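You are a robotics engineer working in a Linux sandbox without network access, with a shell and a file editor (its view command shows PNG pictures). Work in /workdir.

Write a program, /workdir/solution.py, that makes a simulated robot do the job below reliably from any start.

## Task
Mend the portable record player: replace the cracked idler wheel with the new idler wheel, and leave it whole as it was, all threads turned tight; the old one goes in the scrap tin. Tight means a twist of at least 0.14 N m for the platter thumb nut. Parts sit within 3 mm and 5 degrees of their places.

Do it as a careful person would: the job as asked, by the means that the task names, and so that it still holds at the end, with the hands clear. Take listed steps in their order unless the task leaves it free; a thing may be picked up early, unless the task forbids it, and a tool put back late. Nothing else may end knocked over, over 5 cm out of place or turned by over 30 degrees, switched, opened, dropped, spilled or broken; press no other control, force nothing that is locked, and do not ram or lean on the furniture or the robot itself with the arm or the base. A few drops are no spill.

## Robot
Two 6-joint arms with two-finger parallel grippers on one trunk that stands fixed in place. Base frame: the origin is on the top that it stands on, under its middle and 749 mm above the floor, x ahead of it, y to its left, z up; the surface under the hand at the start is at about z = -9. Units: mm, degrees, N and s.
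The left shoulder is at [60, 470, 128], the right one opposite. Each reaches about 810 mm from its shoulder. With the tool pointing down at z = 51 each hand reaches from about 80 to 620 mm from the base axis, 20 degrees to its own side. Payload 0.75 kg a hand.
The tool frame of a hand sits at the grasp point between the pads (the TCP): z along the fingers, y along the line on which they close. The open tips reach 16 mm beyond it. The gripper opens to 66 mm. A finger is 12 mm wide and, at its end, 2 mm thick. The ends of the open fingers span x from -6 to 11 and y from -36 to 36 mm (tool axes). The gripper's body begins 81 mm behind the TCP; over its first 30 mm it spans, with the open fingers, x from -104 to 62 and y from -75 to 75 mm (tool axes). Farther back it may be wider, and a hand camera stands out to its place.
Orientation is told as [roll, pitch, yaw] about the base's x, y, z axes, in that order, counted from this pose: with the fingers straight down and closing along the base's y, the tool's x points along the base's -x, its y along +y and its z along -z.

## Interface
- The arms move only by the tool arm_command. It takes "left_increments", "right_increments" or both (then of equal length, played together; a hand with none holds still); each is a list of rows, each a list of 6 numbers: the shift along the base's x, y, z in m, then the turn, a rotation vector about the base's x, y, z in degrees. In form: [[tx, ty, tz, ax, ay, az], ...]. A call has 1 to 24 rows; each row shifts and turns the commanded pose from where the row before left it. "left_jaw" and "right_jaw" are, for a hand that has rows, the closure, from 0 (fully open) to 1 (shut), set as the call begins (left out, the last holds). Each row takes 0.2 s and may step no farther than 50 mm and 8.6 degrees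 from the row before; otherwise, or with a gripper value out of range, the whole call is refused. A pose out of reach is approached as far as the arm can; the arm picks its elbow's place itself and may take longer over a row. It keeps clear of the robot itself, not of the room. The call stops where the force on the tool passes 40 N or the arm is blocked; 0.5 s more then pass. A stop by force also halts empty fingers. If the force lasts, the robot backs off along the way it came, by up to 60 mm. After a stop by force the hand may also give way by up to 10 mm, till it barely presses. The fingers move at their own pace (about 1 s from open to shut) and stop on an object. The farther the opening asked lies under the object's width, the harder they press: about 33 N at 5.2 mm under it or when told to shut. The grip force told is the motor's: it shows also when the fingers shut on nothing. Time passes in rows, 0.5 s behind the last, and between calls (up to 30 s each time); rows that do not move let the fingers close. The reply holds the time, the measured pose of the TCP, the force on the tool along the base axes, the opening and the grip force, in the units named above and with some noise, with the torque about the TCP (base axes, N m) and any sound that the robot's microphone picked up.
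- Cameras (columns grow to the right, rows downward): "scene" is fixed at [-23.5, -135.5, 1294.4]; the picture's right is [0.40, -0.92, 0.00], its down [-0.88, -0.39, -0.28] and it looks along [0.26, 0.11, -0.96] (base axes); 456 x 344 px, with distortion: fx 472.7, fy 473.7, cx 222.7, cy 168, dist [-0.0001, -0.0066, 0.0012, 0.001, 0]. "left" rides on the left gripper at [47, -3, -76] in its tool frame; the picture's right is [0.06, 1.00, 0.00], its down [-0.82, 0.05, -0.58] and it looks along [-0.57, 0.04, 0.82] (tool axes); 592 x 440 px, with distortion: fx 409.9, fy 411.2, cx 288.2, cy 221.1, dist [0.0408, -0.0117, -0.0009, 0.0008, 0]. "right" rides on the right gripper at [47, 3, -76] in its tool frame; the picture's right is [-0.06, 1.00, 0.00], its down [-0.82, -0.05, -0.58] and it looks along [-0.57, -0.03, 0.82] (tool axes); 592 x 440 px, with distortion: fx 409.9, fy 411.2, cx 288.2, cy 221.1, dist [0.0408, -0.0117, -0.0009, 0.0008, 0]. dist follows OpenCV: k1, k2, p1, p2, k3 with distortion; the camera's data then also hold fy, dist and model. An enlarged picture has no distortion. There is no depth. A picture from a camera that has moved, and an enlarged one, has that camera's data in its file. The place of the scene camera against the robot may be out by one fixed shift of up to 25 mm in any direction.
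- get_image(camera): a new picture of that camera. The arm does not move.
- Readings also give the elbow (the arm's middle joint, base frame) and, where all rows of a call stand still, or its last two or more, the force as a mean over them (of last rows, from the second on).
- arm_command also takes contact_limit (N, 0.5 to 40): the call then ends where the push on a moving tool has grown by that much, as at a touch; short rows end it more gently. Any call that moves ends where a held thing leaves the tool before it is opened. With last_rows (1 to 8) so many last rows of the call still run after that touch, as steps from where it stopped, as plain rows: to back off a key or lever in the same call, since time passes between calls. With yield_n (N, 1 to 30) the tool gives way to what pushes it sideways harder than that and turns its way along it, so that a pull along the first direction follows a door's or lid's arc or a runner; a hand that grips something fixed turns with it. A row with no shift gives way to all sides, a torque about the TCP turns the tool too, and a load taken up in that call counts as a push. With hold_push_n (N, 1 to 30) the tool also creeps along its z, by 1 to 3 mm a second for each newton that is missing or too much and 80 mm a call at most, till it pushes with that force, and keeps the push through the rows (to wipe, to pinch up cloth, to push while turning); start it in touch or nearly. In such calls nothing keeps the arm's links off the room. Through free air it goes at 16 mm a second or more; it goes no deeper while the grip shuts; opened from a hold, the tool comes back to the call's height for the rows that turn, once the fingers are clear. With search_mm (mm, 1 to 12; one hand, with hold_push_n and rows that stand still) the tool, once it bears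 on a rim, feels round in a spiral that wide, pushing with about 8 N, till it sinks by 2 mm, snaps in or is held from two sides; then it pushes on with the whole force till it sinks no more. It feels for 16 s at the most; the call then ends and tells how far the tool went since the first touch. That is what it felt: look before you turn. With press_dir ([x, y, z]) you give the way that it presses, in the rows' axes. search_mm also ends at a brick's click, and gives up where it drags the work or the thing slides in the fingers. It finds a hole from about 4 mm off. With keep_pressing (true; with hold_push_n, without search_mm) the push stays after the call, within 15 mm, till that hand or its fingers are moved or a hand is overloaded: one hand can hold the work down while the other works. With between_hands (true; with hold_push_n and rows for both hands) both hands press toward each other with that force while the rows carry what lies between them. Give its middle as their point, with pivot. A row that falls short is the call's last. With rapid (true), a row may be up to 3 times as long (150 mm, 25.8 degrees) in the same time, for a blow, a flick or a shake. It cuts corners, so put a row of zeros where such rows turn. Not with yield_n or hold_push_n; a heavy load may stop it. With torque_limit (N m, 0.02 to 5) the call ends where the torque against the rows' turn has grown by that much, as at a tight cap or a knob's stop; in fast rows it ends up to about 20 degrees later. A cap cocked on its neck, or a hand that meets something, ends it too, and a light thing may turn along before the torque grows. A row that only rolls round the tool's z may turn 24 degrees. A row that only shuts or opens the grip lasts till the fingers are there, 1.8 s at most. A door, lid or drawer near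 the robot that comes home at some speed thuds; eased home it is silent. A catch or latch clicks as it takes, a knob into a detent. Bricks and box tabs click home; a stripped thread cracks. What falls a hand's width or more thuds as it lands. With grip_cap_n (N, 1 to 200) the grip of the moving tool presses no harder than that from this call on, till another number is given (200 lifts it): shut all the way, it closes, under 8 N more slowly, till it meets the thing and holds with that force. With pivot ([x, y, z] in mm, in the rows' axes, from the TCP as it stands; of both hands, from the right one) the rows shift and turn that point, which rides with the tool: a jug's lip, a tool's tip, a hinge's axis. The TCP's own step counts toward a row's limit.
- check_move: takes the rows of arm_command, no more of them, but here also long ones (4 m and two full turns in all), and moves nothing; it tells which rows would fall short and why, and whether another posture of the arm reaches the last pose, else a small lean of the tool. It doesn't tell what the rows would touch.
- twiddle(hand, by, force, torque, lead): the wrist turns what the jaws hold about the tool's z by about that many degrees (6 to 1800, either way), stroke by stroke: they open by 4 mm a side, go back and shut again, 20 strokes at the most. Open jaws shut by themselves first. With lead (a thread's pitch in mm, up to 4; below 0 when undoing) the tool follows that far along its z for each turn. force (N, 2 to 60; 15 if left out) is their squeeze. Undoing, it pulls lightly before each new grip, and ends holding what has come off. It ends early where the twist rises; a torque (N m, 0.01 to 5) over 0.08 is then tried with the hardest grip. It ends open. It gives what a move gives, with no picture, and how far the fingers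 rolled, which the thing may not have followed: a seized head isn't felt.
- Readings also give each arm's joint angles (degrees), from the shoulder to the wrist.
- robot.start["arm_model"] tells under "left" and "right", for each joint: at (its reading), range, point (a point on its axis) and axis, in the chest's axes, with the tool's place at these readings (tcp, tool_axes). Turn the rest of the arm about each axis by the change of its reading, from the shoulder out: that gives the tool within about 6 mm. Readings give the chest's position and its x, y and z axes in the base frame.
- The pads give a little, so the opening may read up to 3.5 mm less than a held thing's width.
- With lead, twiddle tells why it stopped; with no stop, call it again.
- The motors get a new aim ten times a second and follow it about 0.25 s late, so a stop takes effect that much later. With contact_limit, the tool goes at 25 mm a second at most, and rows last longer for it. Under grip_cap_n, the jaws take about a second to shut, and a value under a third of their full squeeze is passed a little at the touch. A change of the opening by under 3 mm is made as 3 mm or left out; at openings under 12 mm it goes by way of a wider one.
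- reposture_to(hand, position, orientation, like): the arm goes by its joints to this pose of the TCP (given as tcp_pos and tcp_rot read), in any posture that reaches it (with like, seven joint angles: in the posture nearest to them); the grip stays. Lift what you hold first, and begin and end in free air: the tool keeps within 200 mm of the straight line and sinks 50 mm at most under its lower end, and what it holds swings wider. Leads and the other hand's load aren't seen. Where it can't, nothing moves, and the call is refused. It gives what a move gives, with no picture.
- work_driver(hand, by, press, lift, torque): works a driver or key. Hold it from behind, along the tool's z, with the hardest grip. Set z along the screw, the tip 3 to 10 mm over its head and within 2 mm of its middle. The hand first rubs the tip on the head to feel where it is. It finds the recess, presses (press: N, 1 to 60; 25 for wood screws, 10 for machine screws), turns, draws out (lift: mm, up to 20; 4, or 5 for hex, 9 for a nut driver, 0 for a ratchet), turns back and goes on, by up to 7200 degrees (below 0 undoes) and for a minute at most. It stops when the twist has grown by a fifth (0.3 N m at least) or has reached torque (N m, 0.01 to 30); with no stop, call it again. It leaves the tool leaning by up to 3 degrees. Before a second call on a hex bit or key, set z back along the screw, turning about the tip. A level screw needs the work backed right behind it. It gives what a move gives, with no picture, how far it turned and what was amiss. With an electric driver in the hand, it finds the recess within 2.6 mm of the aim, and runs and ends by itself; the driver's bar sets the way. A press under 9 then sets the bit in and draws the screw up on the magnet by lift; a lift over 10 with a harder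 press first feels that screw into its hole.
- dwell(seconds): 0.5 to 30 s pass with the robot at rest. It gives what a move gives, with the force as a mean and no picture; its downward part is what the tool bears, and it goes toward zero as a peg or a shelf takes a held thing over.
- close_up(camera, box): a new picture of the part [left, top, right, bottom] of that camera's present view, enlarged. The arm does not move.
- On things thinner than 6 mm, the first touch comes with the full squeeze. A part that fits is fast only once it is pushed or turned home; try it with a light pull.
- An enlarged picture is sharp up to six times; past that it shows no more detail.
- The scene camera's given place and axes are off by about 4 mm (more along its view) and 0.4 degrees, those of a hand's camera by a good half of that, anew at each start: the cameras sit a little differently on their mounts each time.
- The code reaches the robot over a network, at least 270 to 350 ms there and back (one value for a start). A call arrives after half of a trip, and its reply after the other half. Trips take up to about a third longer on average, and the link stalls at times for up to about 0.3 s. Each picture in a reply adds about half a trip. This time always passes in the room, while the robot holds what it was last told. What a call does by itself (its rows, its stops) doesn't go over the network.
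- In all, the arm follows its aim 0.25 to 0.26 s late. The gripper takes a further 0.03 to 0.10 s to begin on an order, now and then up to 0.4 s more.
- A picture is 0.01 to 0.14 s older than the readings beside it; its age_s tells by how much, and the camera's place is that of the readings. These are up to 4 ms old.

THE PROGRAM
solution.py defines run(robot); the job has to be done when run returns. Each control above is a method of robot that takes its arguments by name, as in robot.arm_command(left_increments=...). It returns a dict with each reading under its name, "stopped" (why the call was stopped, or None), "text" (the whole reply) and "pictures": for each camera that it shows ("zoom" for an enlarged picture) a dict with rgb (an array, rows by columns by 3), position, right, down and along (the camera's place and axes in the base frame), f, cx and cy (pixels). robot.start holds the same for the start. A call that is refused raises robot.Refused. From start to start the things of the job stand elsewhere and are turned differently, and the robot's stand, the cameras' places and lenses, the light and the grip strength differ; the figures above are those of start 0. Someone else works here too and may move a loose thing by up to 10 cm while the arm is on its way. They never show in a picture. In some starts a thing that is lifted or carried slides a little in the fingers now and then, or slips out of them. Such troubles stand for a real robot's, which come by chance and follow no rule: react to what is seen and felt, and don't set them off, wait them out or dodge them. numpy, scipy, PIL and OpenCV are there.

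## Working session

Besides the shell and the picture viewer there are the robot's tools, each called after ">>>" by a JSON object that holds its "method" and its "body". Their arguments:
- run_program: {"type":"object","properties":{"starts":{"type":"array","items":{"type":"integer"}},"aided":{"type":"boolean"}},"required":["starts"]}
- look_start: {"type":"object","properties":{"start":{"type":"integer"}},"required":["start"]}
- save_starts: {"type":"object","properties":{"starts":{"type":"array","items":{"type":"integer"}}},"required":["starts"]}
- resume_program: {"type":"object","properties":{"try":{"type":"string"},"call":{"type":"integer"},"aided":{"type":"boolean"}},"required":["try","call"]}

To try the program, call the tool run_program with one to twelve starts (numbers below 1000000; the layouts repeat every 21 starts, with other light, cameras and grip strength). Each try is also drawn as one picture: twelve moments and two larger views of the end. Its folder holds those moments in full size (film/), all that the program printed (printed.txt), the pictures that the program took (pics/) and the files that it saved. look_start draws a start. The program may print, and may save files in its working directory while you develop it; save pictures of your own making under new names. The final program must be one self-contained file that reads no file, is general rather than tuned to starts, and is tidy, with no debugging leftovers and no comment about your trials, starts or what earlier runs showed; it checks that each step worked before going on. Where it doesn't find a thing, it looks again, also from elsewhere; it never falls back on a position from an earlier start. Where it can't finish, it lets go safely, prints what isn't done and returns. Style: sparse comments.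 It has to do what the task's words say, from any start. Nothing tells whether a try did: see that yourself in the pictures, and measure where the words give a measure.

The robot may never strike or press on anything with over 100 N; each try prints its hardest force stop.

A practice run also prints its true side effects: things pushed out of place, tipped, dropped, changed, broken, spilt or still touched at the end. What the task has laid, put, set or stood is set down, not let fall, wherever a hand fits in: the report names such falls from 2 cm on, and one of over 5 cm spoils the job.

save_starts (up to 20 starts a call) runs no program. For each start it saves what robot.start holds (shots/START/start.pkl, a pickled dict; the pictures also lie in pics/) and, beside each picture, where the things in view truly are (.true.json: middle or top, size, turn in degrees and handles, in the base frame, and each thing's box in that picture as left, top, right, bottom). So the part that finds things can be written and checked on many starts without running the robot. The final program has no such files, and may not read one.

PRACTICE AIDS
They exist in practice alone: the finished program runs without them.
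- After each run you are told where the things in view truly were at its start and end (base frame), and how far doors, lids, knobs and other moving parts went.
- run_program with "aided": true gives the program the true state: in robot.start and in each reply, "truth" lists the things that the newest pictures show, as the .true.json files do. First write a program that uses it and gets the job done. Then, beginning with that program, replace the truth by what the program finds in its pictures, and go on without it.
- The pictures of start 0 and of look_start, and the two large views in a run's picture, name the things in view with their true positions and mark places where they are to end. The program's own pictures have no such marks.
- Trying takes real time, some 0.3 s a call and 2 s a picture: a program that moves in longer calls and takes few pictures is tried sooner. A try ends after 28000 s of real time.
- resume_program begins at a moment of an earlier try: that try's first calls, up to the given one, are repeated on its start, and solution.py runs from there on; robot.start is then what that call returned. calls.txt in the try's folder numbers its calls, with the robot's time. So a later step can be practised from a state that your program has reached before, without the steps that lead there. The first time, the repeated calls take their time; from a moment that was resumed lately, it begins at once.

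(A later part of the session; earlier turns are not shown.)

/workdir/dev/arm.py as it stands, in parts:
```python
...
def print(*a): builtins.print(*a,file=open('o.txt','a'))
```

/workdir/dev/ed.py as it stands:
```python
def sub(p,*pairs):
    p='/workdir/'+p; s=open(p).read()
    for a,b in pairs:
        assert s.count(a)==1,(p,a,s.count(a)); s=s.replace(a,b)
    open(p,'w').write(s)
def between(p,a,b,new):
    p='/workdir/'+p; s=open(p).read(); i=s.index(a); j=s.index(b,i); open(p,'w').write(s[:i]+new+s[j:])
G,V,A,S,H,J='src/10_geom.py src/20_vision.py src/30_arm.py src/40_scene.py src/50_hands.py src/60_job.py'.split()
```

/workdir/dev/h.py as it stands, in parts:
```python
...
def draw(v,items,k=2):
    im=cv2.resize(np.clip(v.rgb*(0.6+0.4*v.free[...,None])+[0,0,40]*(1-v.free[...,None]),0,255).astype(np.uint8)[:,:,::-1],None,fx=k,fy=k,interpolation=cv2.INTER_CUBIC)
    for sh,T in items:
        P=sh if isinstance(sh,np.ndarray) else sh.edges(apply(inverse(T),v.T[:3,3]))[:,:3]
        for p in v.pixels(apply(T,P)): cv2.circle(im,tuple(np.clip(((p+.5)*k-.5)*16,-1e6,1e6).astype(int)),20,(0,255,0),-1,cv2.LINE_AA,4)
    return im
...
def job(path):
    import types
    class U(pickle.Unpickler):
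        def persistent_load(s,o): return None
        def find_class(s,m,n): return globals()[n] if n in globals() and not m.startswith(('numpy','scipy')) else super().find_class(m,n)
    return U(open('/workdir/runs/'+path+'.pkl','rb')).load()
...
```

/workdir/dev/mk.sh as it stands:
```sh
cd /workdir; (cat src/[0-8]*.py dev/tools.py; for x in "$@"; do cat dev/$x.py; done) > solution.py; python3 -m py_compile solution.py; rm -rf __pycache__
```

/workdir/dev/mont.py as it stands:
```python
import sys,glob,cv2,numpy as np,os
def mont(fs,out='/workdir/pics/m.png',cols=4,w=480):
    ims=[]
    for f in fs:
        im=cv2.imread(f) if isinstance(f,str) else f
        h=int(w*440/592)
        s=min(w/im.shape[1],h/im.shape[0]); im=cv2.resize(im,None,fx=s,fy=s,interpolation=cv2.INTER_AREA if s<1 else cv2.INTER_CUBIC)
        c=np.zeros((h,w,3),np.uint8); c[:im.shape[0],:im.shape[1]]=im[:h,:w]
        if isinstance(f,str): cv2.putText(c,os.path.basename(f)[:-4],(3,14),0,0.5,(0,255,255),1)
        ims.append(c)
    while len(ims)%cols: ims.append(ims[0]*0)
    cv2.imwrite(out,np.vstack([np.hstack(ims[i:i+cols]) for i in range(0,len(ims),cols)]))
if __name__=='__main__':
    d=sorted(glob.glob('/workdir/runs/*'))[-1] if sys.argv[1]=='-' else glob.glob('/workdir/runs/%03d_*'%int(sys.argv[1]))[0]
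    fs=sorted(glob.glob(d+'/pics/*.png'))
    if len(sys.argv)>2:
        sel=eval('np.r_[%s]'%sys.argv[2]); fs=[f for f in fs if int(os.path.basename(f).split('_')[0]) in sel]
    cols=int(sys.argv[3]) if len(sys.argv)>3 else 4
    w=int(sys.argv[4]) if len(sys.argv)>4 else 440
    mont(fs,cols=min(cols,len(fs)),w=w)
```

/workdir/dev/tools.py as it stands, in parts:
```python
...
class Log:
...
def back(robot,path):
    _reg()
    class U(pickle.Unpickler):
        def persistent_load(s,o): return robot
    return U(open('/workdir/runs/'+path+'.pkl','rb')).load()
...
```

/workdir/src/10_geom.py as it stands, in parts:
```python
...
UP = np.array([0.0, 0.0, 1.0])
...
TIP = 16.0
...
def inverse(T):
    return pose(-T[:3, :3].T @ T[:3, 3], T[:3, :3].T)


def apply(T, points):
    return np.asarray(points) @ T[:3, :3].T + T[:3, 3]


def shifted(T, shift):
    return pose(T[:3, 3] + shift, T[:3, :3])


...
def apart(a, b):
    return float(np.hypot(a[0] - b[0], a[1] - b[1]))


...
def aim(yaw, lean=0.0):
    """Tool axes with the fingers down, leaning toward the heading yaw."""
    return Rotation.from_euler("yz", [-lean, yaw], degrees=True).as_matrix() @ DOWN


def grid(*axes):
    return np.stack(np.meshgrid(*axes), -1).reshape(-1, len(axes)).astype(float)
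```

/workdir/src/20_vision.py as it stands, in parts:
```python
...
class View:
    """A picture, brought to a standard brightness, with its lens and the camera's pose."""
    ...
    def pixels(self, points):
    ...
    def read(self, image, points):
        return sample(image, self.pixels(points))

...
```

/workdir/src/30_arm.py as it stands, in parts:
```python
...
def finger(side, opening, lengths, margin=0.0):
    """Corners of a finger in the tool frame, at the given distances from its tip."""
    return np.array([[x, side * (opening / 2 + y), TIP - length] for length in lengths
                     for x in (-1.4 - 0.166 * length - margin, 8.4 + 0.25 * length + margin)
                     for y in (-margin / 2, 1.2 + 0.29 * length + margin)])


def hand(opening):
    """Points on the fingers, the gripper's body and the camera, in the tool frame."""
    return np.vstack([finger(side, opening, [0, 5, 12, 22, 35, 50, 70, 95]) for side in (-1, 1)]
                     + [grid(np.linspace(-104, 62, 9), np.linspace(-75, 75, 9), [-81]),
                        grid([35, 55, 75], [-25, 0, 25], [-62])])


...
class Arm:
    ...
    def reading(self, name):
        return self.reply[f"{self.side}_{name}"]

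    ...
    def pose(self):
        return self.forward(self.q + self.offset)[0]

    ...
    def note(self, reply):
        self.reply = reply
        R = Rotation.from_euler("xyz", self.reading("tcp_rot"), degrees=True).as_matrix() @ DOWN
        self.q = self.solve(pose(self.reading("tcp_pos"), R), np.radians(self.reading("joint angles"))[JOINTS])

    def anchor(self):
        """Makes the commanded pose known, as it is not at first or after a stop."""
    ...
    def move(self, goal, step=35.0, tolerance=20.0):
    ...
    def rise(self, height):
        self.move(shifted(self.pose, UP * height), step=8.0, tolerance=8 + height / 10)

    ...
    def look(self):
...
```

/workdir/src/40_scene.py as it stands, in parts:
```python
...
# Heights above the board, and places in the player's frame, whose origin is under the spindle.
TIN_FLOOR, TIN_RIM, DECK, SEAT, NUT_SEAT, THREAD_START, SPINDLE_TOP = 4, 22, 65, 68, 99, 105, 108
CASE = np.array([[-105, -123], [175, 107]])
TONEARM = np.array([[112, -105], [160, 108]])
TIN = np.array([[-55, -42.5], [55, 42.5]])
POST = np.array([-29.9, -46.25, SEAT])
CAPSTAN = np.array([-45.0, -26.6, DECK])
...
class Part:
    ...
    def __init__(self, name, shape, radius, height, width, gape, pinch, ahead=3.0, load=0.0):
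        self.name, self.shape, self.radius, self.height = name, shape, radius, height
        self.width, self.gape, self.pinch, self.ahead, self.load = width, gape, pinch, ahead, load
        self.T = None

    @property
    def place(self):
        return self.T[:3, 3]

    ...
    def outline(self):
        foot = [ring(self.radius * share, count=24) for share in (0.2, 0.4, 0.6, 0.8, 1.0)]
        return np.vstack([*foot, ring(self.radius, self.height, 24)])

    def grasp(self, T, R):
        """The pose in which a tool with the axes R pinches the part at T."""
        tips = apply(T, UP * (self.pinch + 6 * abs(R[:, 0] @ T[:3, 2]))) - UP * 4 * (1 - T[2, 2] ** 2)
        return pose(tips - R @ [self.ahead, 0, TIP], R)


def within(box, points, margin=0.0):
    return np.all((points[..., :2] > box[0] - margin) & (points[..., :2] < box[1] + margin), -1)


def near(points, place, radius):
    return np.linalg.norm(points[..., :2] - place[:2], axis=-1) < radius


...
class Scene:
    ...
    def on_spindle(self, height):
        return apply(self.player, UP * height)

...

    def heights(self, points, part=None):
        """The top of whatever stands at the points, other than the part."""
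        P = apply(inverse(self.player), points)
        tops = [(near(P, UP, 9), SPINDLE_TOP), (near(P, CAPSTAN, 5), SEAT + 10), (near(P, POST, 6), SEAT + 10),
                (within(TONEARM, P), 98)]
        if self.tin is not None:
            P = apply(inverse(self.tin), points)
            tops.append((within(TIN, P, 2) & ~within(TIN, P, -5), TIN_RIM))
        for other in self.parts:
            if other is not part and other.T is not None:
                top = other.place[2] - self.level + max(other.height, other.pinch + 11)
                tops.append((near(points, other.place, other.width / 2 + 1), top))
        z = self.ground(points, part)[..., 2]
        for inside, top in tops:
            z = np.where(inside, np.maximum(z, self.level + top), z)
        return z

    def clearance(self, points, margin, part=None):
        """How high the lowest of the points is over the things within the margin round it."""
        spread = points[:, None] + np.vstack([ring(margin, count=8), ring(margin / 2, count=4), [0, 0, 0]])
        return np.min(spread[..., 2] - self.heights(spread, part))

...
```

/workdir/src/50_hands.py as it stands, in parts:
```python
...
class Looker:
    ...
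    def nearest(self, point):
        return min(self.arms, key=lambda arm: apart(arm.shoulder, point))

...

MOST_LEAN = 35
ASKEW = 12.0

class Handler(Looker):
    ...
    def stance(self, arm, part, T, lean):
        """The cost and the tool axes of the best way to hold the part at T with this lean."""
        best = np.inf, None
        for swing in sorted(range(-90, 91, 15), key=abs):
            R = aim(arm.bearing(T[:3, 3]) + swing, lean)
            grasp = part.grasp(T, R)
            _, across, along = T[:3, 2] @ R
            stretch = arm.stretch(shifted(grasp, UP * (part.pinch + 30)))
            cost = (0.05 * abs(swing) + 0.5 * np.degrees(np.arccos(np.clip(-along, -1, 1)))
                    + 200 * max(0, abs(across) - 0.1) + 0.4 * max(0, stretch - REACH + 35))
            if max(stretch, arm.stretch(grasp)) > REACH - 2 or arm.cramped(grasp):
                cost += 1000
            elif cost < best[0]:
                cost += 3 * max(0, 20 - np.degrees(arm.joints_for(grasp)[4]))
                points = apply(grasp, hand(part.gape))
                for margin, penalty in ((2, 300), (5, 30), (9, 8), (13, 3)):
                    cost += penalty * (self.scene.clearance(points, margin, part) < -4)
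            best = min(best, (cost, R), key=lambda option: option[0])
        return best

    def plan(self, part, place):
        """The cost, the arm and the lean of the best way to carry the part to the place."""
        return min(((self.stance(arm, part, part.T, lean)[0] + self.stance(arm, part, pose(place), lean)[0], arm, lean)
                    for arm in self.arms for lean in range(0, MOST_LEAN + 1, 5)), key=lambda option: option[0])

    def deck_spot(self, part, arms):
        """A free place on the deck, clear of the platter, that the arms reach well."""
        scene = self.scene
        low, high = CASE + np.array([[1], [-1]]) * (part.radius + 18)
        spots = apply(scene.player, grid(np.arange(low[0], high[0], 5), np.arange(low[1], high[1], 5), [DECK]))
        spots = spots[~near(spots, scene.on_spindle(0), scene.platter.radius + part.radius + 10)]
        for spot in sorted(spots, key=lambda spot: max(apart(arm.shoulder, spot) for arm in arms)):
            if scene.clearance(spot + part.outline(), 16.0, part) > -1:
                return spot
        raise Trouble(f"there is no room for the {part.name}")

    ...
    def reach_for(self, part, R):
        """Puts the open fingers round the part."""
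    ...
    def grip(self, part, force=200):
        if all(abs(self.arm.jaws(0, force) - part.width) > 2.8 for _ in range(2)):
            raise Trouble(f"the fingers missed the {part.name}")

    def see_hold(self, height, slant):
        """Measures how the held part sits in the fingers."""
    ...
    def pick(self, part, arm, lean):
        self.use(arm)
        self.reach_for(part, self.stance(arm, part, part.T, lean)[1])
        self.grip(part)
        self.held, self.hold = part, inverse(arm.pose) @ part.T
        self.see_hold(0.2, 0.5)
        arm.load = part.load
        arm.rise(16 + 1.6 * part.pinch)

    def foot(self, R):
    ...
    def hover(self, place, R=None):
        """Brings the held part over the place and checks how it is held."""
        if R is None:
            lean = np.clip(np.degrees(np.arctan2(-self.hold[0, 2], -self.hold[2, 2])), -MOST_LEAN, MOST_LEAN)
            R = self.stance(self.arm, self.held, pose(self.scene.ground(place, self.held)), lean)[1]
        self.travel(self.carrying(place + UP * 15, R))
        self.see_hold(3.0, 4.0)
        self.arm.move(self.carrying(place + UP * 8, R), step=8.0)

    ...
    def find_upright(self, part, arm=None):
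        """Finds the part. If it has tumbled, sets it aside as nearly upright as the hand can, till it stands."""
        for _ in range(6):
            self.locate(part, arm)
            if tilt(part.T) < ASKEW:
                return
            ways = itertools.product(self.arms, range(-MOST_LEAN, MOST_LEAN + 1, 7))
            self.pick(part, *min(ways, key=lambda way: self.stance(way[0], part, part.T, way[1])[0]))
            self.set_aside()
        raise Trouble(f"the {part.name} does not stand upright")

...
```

View /workdir/pics/m.png

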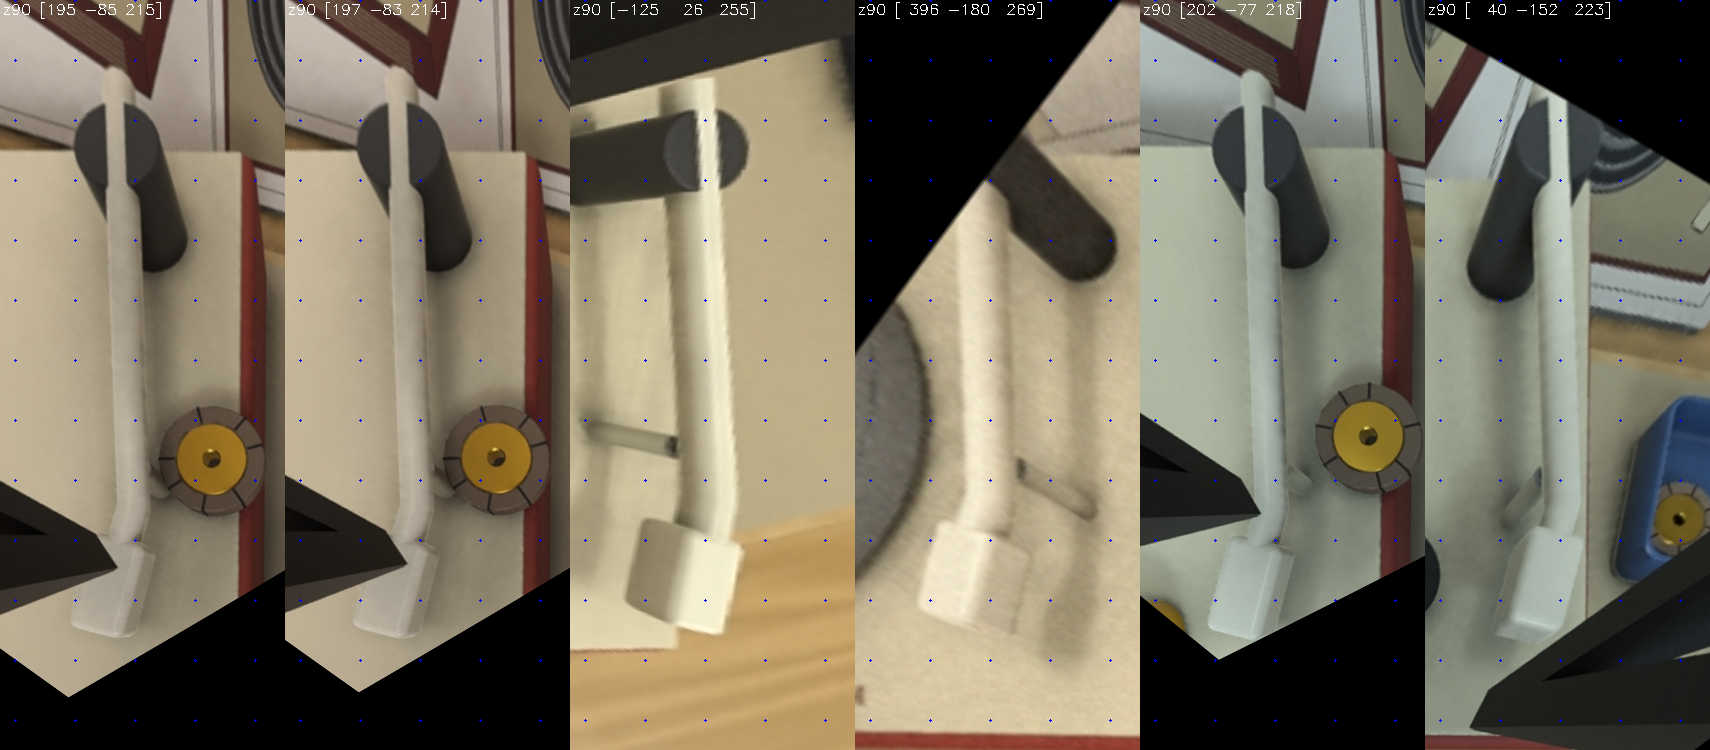

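```bash
cd /workdir; for f in runs/0[12][0-9]_*/o.txt; do awk -v f=$f '/^=====/{h=$0} /^> (pick|see_hold|sink|set_down|turn_nut|release)/{p=$0} /left the tool/&&/!!/{getline n; split(n,a," "); print substr(f,6,13),h,"|",p,"|",$5,$6,"of",a[3]}' $f; done | cut -c1-150
```

```text
013_start0/o.  |  | in row of 5
013_start0/o.  |  | in row of 5
013_start0/o.  |  | in row of 6
023_start107/ ===== take the thumb nut off |  | row 4 of 4
023_start116/ ===== take the thumb nut off |  | row 7 of 8
023_start124/ ===== put the platter back | > see_hold 0.2 0.5 | row 7 of 8
024_start122/ ===== lift the platter off | > see_hold 0.2 0.5 | row 7 of 8
024_start122/ ===== screw the thumb nut on tight | > see_hold 0.2 0.5 | row 1 of 1
024_start124/ ===== put the platter back | > see_hold 0.2 0.5 | row 7 of 8
024_start126/ ===== put the platter back | > see_hold 0.2 0.5 | / stopped of 3
026_start127/ ===== screw the thumb nut on tight | > turn_nut -150.0 | far: 1, of 24
026_start129/ ===== take the thumb nut off | > turn_nut 150.0 | row 8 of 20
026_start129/ ===== put the cracked wheel in the scrap tin | > see_hold 0.2 0.5 | row 4 of 4
026_start129/ ===== put the platter back | > see_hold 0.2 0.5 | row 8 of 8
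026_start138/ ===== take the thumb nut off | > turn_nut 150.0 | row 9 of 21
026_start138/ ===== lift the platter off | > set_down [284.1 365.8   0.3] | row 6 of 9
029_start128/  | > see_hold 0.2 0.5 | row 3 of 4
```

```bash
cd /workdir; python3 - <<'E'
exec(open('/workdir/dev/ed.py').read())
sub(S,("TONEARM = np.array([[112, -105], [160, 108]])","TONEARM = np.array([[[130, 20], [143, 95]], [[122, 56], [149, 81]], [[133, -58], [147, 20]], [[120, -94], [147, -58]]])"),
("TIN_FLOOR, TIN_RIM, DECK, SEAT, NUT_SEAT, THREAD_START, SPINDLE_TOP = 4, 22, 65, 68, 99, 105, 108","TIN_FLOOR, TIN_RIM, DECK, SEAT = 4, 22, 65, 68\nTONEARM_TOP, NUT_SEAT, THREAD_START, SPINDLE_TOP = 98, 99, 105, 108"),
("""        tops = [(near(P, UP, 9), SPINDLE_TOP), (near(P, CAPSTAN, 5), SEAT + 10), (near(P, POST, 6), SEAT + 10),
                (within(TONEARM, P), 98)]
""","""        tops = [(near(P, UP, 9), SPINDLE_TOP), (near(P, CAPSTAN, 5), SEAT + 10), (near(P, POST, 6), SEAT + 10),
                (self.at_tonearm(points), TONEARM_TOP)]
"""),
('''    def heights(self, points, part=None):''','''    def at_tonearm(self, points, margin=0.0):
        P = apply(inverse(self.player), points)
        return np.any([within(box, P, margin) for box in TONEARM], 0)

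    def heights(self, points, part=None):'''),
("        self.T = None\n","        self.T, self.failed_grasps = None, []\n"))
sub(A,("[0, 5, 12, 22, 35, 50, 70, 95]","[0, 5, 12, 20, 27, 36, 48, 59, 75, 90]"))
sub(H,("sorted(range(-90, 91, 15), key=abs)","sorted(range(-110, 111, 10), key=abs)"),
("""                points = apply(grasp, hand(part.gape))
                for margin, penalty in ((2, 300), (5, 30), (9, 8), (13, 3)):
                    cost += penalty * (self.scene.clearance(points, margin, part) < -4)
""","""                points = apply(grasp, hand(part.gape))
                cost += 40 * sum(np.abs(apply(failed, hand(part.gape)) - points).max() < 45 for failed in part.failed_grasps)
                for margin, penalty in ((13, 3), (9, 6), (6.5, 10), (4, 30), (2, 100), (0, 200)):
                    if cost > best[0] or self.scene.clearance(points, margin, part) > -4:
                        break
                    cost += penalty
"""),
("""        return min(((self.stance(arm, part, part.T, lean)[0] + self.stance(arm, part, pose(place), lean)[0], arm, lean)
                    for arm in self.arms for lean in range(0, MOST_LEAN + 1, 5)), key=lambda option: option[0])""",
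"""        return min(((self.stance(arm, part, part.T, lean)[0] + self.stance(arm, part, pose(place), lean)[0], arm, lean)
                    for arm in self.arms for lean in LEANS), key=lambda option: option[0])"""),
("itertools.product(self.arms, range(-MOST_LEAN, MOST_LEAN + 1, 7))","itertools.product(self.arms, LEANS)"),
("MOST_LEAN = 35\n","LEANS = range(-35, 36, 5)\n"),
("-MOST_LEAN, MOST_LEAN)","LEANS[0], LEANS[-1])"),
('''        """A free place on the deck, clear of the platter, that the arms reach well."""''','''        """A free place on the deck that the arms reach well. The nut stays clear of the platter's place."""'''),
("""        spots = spots[~near(spots, scene.on_spindle(0), scene.platter.radius + part.radius + 10)]
        for spot in sorted(spots, key=lambda spot: max(apart(arm.shoulder, spot) for arm in arms)):
            if scene.clearance(spot + part.outline(), 16.0, part) > -1:
""","""        spots = spots[~near(spots, scene.on_spindle(0), part.radius + (90 if part is scene.nut else 40))]
        spots = sorted(spots, key=lambda spot: max(apart(arm.shoulder, spot) for arm in arms))
        for margin, spot in itertools.product((24, 14, 4), spots):
            if scene.clearance(spot + part.outline(), margin, part) > -1:
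"""),
("""        self.reach_for(part, self.stance(arm, part, part.T, lean)[1])
        self.grip(part)
        self.held, self.hold = part, inverse(arm.pose) @ part.T
        self.see_hold(0.2, 0.5)
        arm.load = part.load
        arm.rise(16 + 1.6 * part.pinch)
""","""        R = self.stance(arm, part, part.T, lean)[1]
        part.failed_grasps.append(part.grasp(part.T, R))
        self.reach_for(part, R)
        self.grip(part)
        self.held, self.hold = part, inverse(arm.pose) @ part.T
        self.see_hold(0.2, 0.5)
        arm.load = part.load
        self.draw_clear()
        arm.rise(16 + 1.6 * part.pinch)
        part.failed_grasps.clear()

    def draw_clear(self):
        \"\"\"Slides the held part out from under the tonearm.\"\"\"
        scene, part = self.scene, self.held
        points = apply(part.T, part.outline())
        points = points[points[:, 2] < scene.level + TONEARM_TOP - 12]
        for distance in sorted(range(-30, 31, 3), key=abs):
            shift = scene.player[:3, 0] * distance
            if not scene.at_tonearm(points + shift, 2.0).any():
                if distance:
                    self.arm.move(shifted(self.arm.pose, shift + UP * 3), step=4.0)
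                return
"""))
E
cat > dev/g8.py <<'E'
exec(open('/workdir/dev/h.py').read())
import time
for r,p,which in (('030_start135',[334.8,-144.3,65],'new'),('030_start139',[377,-107.3,69.3],'old'),('030_start128',[384.6,-44.5,8.1],'old')):
    w=job(r+'/k3'); sc=w.scene; sc.platter.T=pose(w.bench); part=getattr(sc,which); part.T=pose(p)
    t=time.time(); c,arm,lean=w.plan(part,apply(sc.player,POST) if which=='new' else sc.tin[:3,3]+UP*4)
    c1,R=w.stance(arm,part,part.T,lean)
    print(r,apply(inverse(sc.player),p),c,c1,arm.side,lean,(sc.player[:3,:3].T@R).round(2).T.tolist(),time.time()-t)
for d in sorted(glob.glob('/workdir/runs/024_*')):
    w=job(os.path.basename(d)+'/k6'); sc=w.scene
    t=time.time(); a=w.plan(sc.old,sc.tin[:3,3]+UP*4); sc.old.T=pose(sc.tin[:3,3]); b=w.plan(sc.new,apply(sc.player,POST)); c=w.plan(sc.platter,sc.on_spindle(SEAT)); L=lambda p:apply(inverse(sc.player),p)[:2].round()
    print(d[-3:],[(round(x[0]),x[1].side,x[2]) for x in (a,b,c)],L(sc.nut.place),L(w.deck_spot(sc.nut,[w.nearest(sc.on_spindle(0))])),L(w.deck_spot(sc.new,w.arms)),round(time.time()-t,1))
E
python3 dev/g8.py
```

```text
Traceback (most recent call last):
  File "/workdir/dev/g8.py", line 5, in <module>
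    t=time.time(); c,arm,lean=w.plan(part,apply(sc.player,POST) if which=='new' else sc.tin[:3,3]+UP*4)
                              ~~~~~~^^^^^^^^^^^^^^^^^^^^^^^^^^^^^^^^^^^^^^^^^^^^^^^^^^^^^^^^^^^^^^^^^^^
  File "/workdir/src/50_hands.py", line 208, in plan
    return min(((self.stance(arm, part, part.T, lean)[0] + self.stance(arm, part, pose(place), lean)[0], arm, lean)
  File "/workdir/src/50_hands.py", line 208, in <genexpr>
    return min(((self.stance(arm, part, part.T, lean)[0] + self.stance(arm, part, pose(place), lean)[0], arm, lean)
                                                           ~~~~~~~~~~~^^^^^^^^^^^^^^^^^^^^^^^^^^^^^^
  File "/workdir/src/50_hands.py", line 198, in stance
    cost += 40 * sum(np.abs(apply(failed, hand(part.gape)) - points).max() < 45 for failed in part.failed_grasps)
                                                                                              ^^^^^^^^^^^^^^^^^^
AttributeError: 'Part' object has no attribute 'failed_grasps'
```

```bash
cd /workdir; echo "Part.failed_grasps=[]; Turned.rough=.2" >> dev/h.py; python3 dev/g8.py
```

```text
030_start135 [ 87.95 -60.3   64.5 ] 25.5 24.0 right 0 [[-0.84, -0.54, 0.0], [-0.54, 0.84, 0.0], [0.0, 0.0, -1.0]] 4.146247863769531
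030_start139 [160.9  -25.3   64.97] 21.49999999999997 16.499999999999986 right 10 [[0.98, -0.1, -0.17], [-0.1, -1.0, 0.0], [-0.17, 0.02, -0.98]] 3.55916166305542
030_start128 [200.94  52.     1.32] 5.999999999999883 3.4999999999999227 right 5 [[0.99, -0.1, -0.09], [-0.1, -0.99, 0.0], [-0.09, 0.01, -1.0]] 2.613213300704956
105 [(47, 'right', 35), (42, 'left', 30), (0, 'left', 0)] [-70. -94.] [-74. -92.] [ 88. -25.] 3.7
106 [(16, 'right', 15), (16, 'right', 15), (12, 'left', 10)] [-71. -94.] [-74. -92.] [ 28. -85.] 3.5
109 [(41, 'right', 35), (42, 'right', 35), (0, 'left', 0)] [-70. -96.] [-74. -92.] [ 73. -85.] 3.7
111 [(32, 'right', 30), (32, 'right', 30), (0, 'left', 0)] [-70. -94.] [-74. -92.] [ 73. -85.] 3.9
114 [(2, 'right', 0), (2, 'right', 0), (25, 'left', 25)] [ 85. -89.] [ 81. -92.] [-62. -85.] 3.9
118 [(21, 'right', 20), (21, 'right', 20), (0, 'left', 0)] [-73. -93.] [-74. -92.] [ 38. -85.] 3.4
119 [(26, 'right', 20), (25, 'right', 20), (0, 'left', 0)] [-71. -95.] [-74. -92.] [ 68. -85.] 5.2
120 [(17, 'right', 15), (17, 'right', 15), (7, 'left', 5)] [-69. -95.] [-74. -92.] [ 18. -85.] 3.9
121 [(33, 'right', 25), (31, 'right', 25), (0, 'left', 0)] [-71. -94.] [-74. -92.] [ 73. -85.] 5.7
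122 [(48, 'right', 35), (48, 'right', 35), (0, 'left', 0)] [-70. -95.] [-74. -92.] [ 73. -85.] 3.9
124 [(5, 'right', 5), (5, 'right', 5), (18, 'left', 15)] [ 85. -89.] [ 81. -92.] [  3. -85.] 4.8
126 [(47, 'right', 35), (42, 'left', 30), (0, 'left', 0)] [-71. -93.] [-74. -92.] [ 88. -25.] 4.0
```

```bash
cd /workdir; ls runs/030_start128/film; sed -n 336,340p runs/030_start128/calls.txt | cut -c1-150; cat > dev/x9.py <<'E'
def run(robot):
    robot.get_image(camera='right')
    p=robot.get_image(camera='scene')['pictures']['scene']
    u=View(p).pixels(np.array([385,-30,80.]))
    robot.close_up(camera='scene',box=[int(u[0]-60),int(u[1]-45),int(u[0]+60),int(u[1]+45)])
    robot.reposture_to(hand='left',position=[215,20,130],orientation=[0,-50,-10])
    robot.get_image(camera='left')
E
sh dev/mk.sh x9
```

```text
00_0s.png
01_27s.png
02_59s.png
03_94s.png
04_121s.png
05_156s.png
06_198s.png
07_248s.png
08_308s.png
09_411s.png
10_509s.png
11_616s.png
336 553.5 s arm_command
337 554.8 s arm_command
338 555.0 s get_image
339 556.2 s arm_command
340 558.0 s arm_command
```

>>> {"method": "resume_program", "body": {"try": "030_start128", "call": 337, "aided": true}}

```text
start 128: the program ran to its end; ended at 559 s after 5 calls; force stops 0; side effects: phono case is still touched; phono worn was dropped, not set down; picture: runs/031_start128/film.png
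truly, at the start (base frame, mm): portable record player middle [361.0, 131.0, 61.0], turned -101.0 degrees; new idler wheel middle [306.0, -227.0, 19.0], turned -90.0 degrees; turntable platter middle [376.0, 164.0, 90.0], turned -101.0 degrees; platter thumb nut middle [376.0, 164.0, 112.0], turned -101.0 degrees; phono scrap top [442.0, -265.0, 11.0], turned -89.0 degrees; record player project board middle [362.0, 14.0, 9.0], turned -89.0 degrees; scrap tin middle [442.0, -265.0, 18.0], turned -89.0 degrees; record player leaflet middle [653.0, 20.0, 130.0], turned -88.0 degrees
truly, at the end (base frame, mm): portable record player middle [361.0, 131.0, 61.0], turned -101.0 degrees; new idler wheel middle [306.0, -227.0, 19.0], turned -90.0 degrees; turntable platter middle [397.0, 367.0, 22.0], turned -74.0 degrees; platter thumb nut middle [300.0, 255.0, 79.0], turned -18.0 degrees; cracked idler wheel middle [388.0, -43.0, 11.0], turned -160.0 degrees; phono scrap top [442.0, -264.0, 11.0], turned -89.0 degrees; record player project board middle [362.0, 14.0, 9.0], turned -89.0 degrees; scrap tin middle [442.0, -264.0, 18.0], turned -89.0 degrees; record player leaflet middle [653.0, 20.0, 130.0], turned -88.0 degrees
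```

```bash
cd /workdir; ls runs/031_start128/pics | tail -12; python3 - <<'E'
import cv2,glob,numpy as np
f=sorted(glob.glob('/workdir/runs/031_start128/pics/*.png'))[-4:]
ims=[cv2.resize(cv2.imread(x),(800,596)) for x in f if 'scene' not in x]
cv2.imwrite('/workdir/pics/m.png',np.hstack(ims))
E
```

```text
382_right.json
382_right.png
383_scene.json
383_scene.png
384_zoom.json
384_zoom.png
386_left.json
386_left.png
```

View /workdir/pics/m.png

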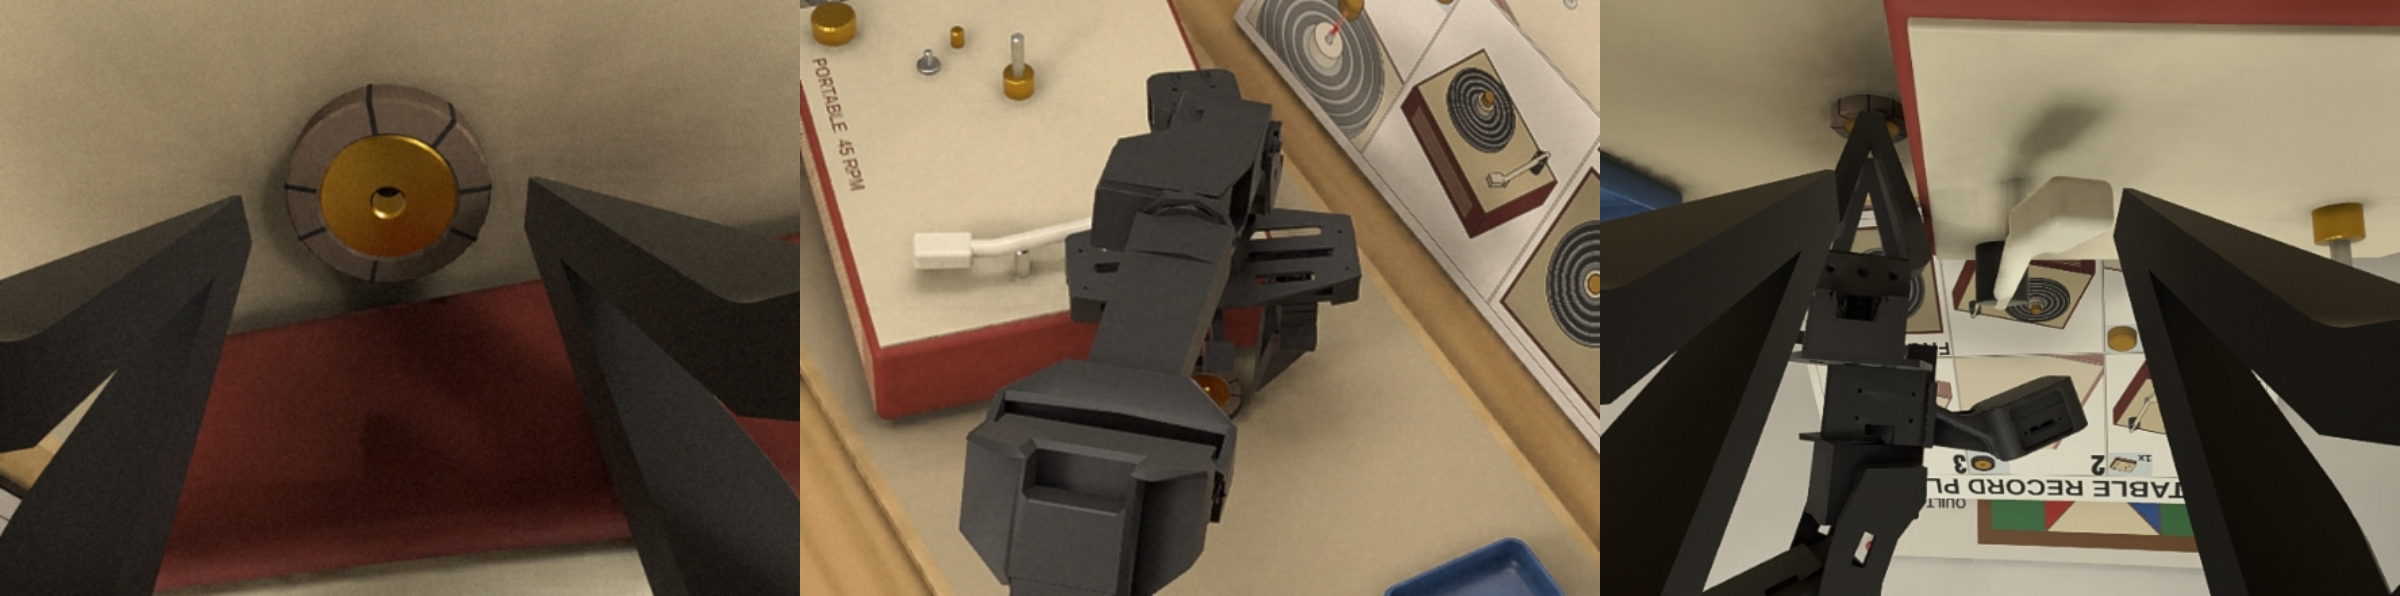

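```bash
cd /workdir; cat > dev/x9.py <<'E'
def run(robot):
    robot=Log(robot); w=back(robot,'030_start128/k3'); L,R=w.arms
    for a in w.arms: a.note(robot.start); a.anchor()
    R.rise(150)
    L.move(pose([300,130,260],aim(-90,50)))
    for yaw,lean in ((90,0),(0,0),(180,0),(90,-35)):
        R.move(pose([300,-60,190],aim(yaw,lean))); v=L.look()
        pickle.dump((v,R.pose,R.reading('opening')),open('f%d_%d.pkl'%(yaw,lean),'wb'))
E
sh dev/mk.sh x9
```

```text
(no output)
```

>>> {"method": "resume_program", "body": {"try": "030_start128", "call": 337, "aided": true}}

```text
start 128: the program ran to its end; ended at 589 s after 14 calls; force stops 0; side effects: phono worn was dropped, not set down; picture: runs/032_start128/film.png
truly, at the start (base frame, mm): portable record player middle [361.0, 131.0, 61.0], turned -101.0 degrees; new idler wheel middle [306.0, -227.0, 19.0], turned -90.0 degrees; turntable platter middle [376.0, 164.0, 90.0], turned -101.0 degrees; platter thumb nut middle [376.0, 164.0, 112.0], turned -101.0 degrees; phono scrap top [442.0, -265.0, 11.0], turned -89.0 degrees; record player project board middle [362.0, 14.0, 9.0], turned -89.0 degrees; scrap tin middle [442.0, -265.0, 18.0], turned -89.0 degrees; record player leaflet middle [653.0, 20.0, 130.0], turned -88.0 degrees
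truly, at the end (base frame, mm): portable record player middle [361.0, 131.0, 61.0], turned -101.0 degrees; new idler wheel middle [306.0, -227.0, 19.0], turned -90.0 degrees; turntable platter middle [397.0, 367.0, 22.0], turned -74.0 degrees; platter thumb nut middle [300.0, 255.0, 79.0], turned -18.0 degrees; cracked idler wheel middle [388.0, -43.0, 11.0], turned -160.0 degrees; phono scrap top [442.0, -264.0, 11.0], turned -89.0 degrees; record player project board middle [362.0, 14.0, 9.0], turned -89.0 degrees; scrap tin middle [442.0, -264.0, 18.0], turned -89.0 degrees; record player leaflet middle [653.0, 20.0, 130.0], turned -88.0 degrees
```

```bash
cd /workdir; cat > dev/g9.py <<'E'
exec(open('/workdir/dev/h.py').read())
ims=[]
for n in ('f90_0','f0_0','f180_0','f90_-35'):
    v,T,o=job('032_start128/'+n); v.rgb=255*(v.rgb/255)**.5
    ims.append(draw(v,[(hand(o),T)],2)[:,200:1000][::-1,::-1])
cv2.imwrite('/workdir/pics/m.png',np.vstack([np.hstack(ims[:2]),np.hstack(ims[2:])]))
E
python3 dev/g9.py
```

```text
(no output)
```

View /workdir/pics/m.png

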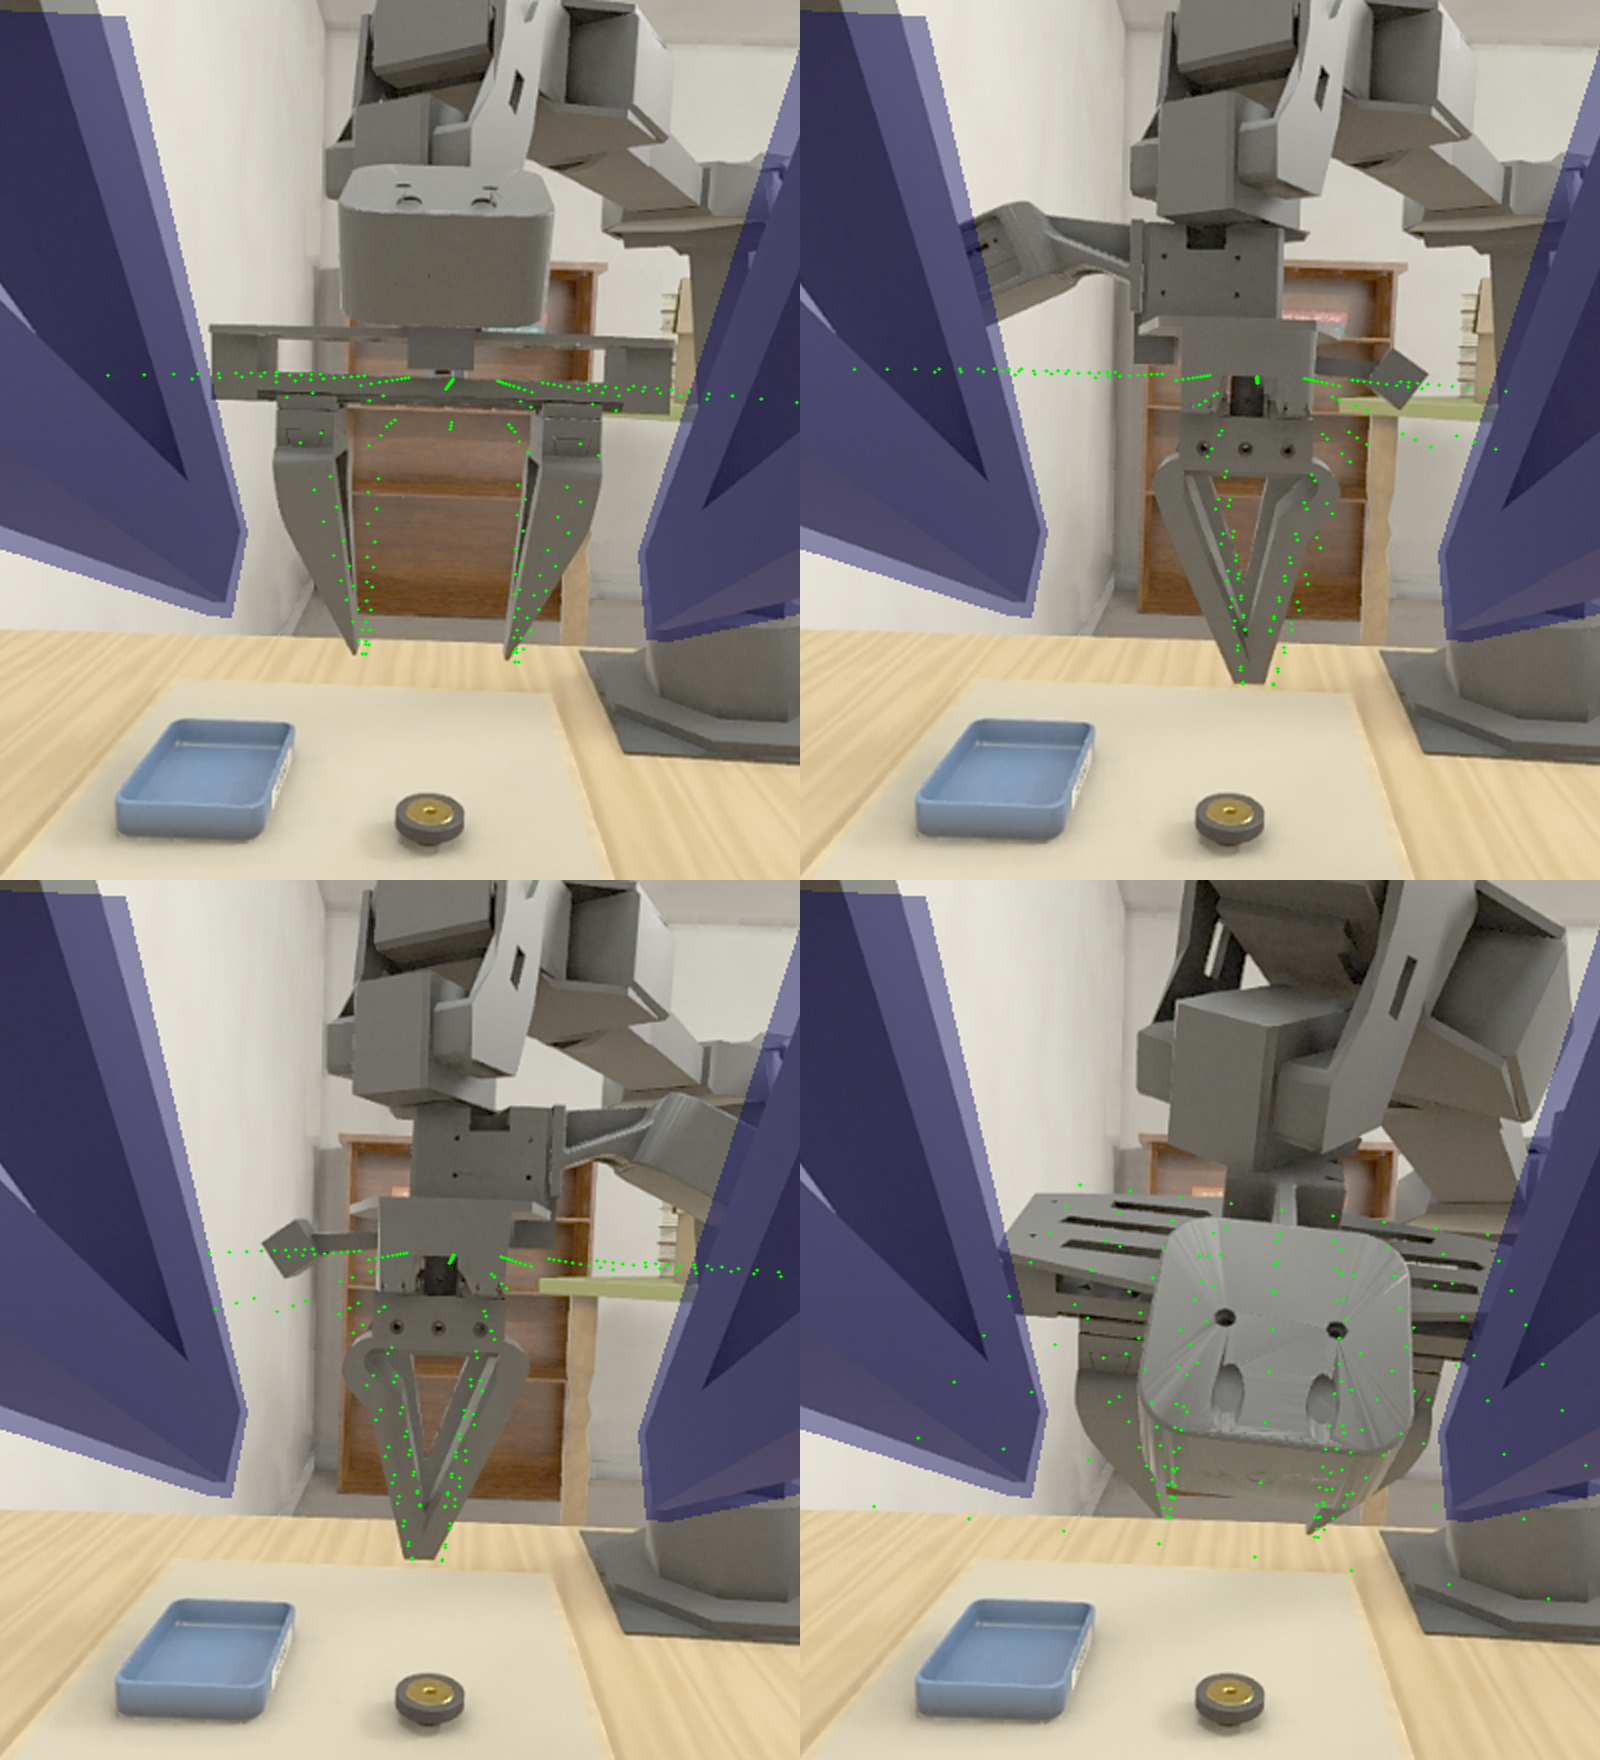

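```bash
cd /workdir; python3 - <<'E'
exec(open('/workdir/dev/ed.py').read())
between(A,'def finger(side','class Fingertips','''def finger(side, opening, lengths, margin=0.0):
    """Corners of a finger's side that faces the camera, in the tool frame, at these distances from its tip."""
    return np.array([[x, side * (opening / 2 + y), TIP - length] for length in lengths
                     for x in (-1.4 - 0.166 * length - margin, 8.4 + 0.25 * length + margin)
                     for y in (-margin / 2, 1.2 + 0.29 * length + margin)])


def hand(opening):
    """Points round the fingers and under the gripper's body, in the tool frame."""
    fingers = [[3 + x * min(5 + 0.38 * length, 27), side * (opening / 2 + y * min(1.5 + 0.46 * length, 24)), TIP - length]
               for length in (0, 5, 12, 20, 27, 36, 48, 59, 85) for side in (-1, 1)
               for x, y in ((-0.75, 0), (0.75, 0), (-1, 1), (0, 1), (1, 1))]
    return np.vstack([fingers, grid([35, 62], [-12, 12], [-68]),
                      grid(np.linspace(-104, 62, 9), np.linspace(-75, 75, 9), [-81])])


''')
E
python3 dev/g8.py; sh dev/mk.sh x7 toss
```

```text
030_start135 [ 87.95 -60.3   64.5 ] 29.063582345106063 22.000000000000032 right -5 [[0.54, -0.84, 0.09], [-0.84, -0.54, 0.0], [0.05, -0.07, -1.0]] 4.716125011444092
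030_start139 [160.9  -25.3   64.97] 37.0 23.999999999999993 right 25 [[0.9, -0.09, -0.42], [-0.1, -1.0, 0.0], [-0.42, 0.04, -0.91]] 4.354107141494751
030_start128 [200.94  52.     1.32] 19.50000000000003 11.500000000000009 right 15 [[0.96, -0.1, -0.26], [-0.1, -0.99, -0.0], [-0.26, 0.03, -0.97]] 3.6592559814453125
105 [(69, 'right', 35), (42, 'left', 30), (0, 'left', 0)] [-70. -94.] [-74. -92.] [ 88. -25.] 4.7
106 [(25, 'right', 20), (25, 'right', 20), (12, 'left', 10)] [-71. -94.] [-74. -92.] [ 28. -85.] 4.2
109 [(48, 'right', 35), (45, 'left', 35), (0, 'left', 0)] [-70. -96.] [-74. -92.] [ 73. -85.] 4.6
111 [(35, 'right', 30), (35, 'right', 30), (0, 'left', 0)] [-70. -94.] [-74. -92.] [ 73. -85.] 3.8
114 [(2, 'right', 0), (3, 'right', 0), (25, 'left', 25)] [ 85. -89.] [ 81. -92.] [-62. -85.] 4.3
118 [(22, 'right', 20), (21, 'right', 20), (0, 'left', 0)] [-73. -93.] [-74. -92.] [ 38. -85.] 3.7
119 [(31, 'right', 25), (30, 'right', 25), (0, 'left', 0)] [-71. -95.] [-74. -92.] [ 68. -85.] 6.0
120 [(20, 'right', 15), (19, 'right', 15), (7, 'left', 5)] [-69. -95.] [-74. -92.] [ 18. -85.] 4.1
121 [(40, 'right', 30), (38, 'right', 30), (0, 'left', 0)] [-71. -94.] [-74. -92.] [ 73. -85.] 5.7
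122 [(60, 'right', 35), (57, 'right', 35), (0, 'left', 0)] [-70. -95.] [-74. -92.] [ 73. -85.] 3.8
124 [(7, 'right', 0), (9, 'right', 5), (18, 'left', 15)] [ 85. -89.] [ 81. -92.] [  3. -85.] 5.4
126 [(63, 'right', 35), (42, 'left', 30), (0, 'left', 0)] [-71. -93.] [-74. -92.] [ 88. -25.] 3.7
```

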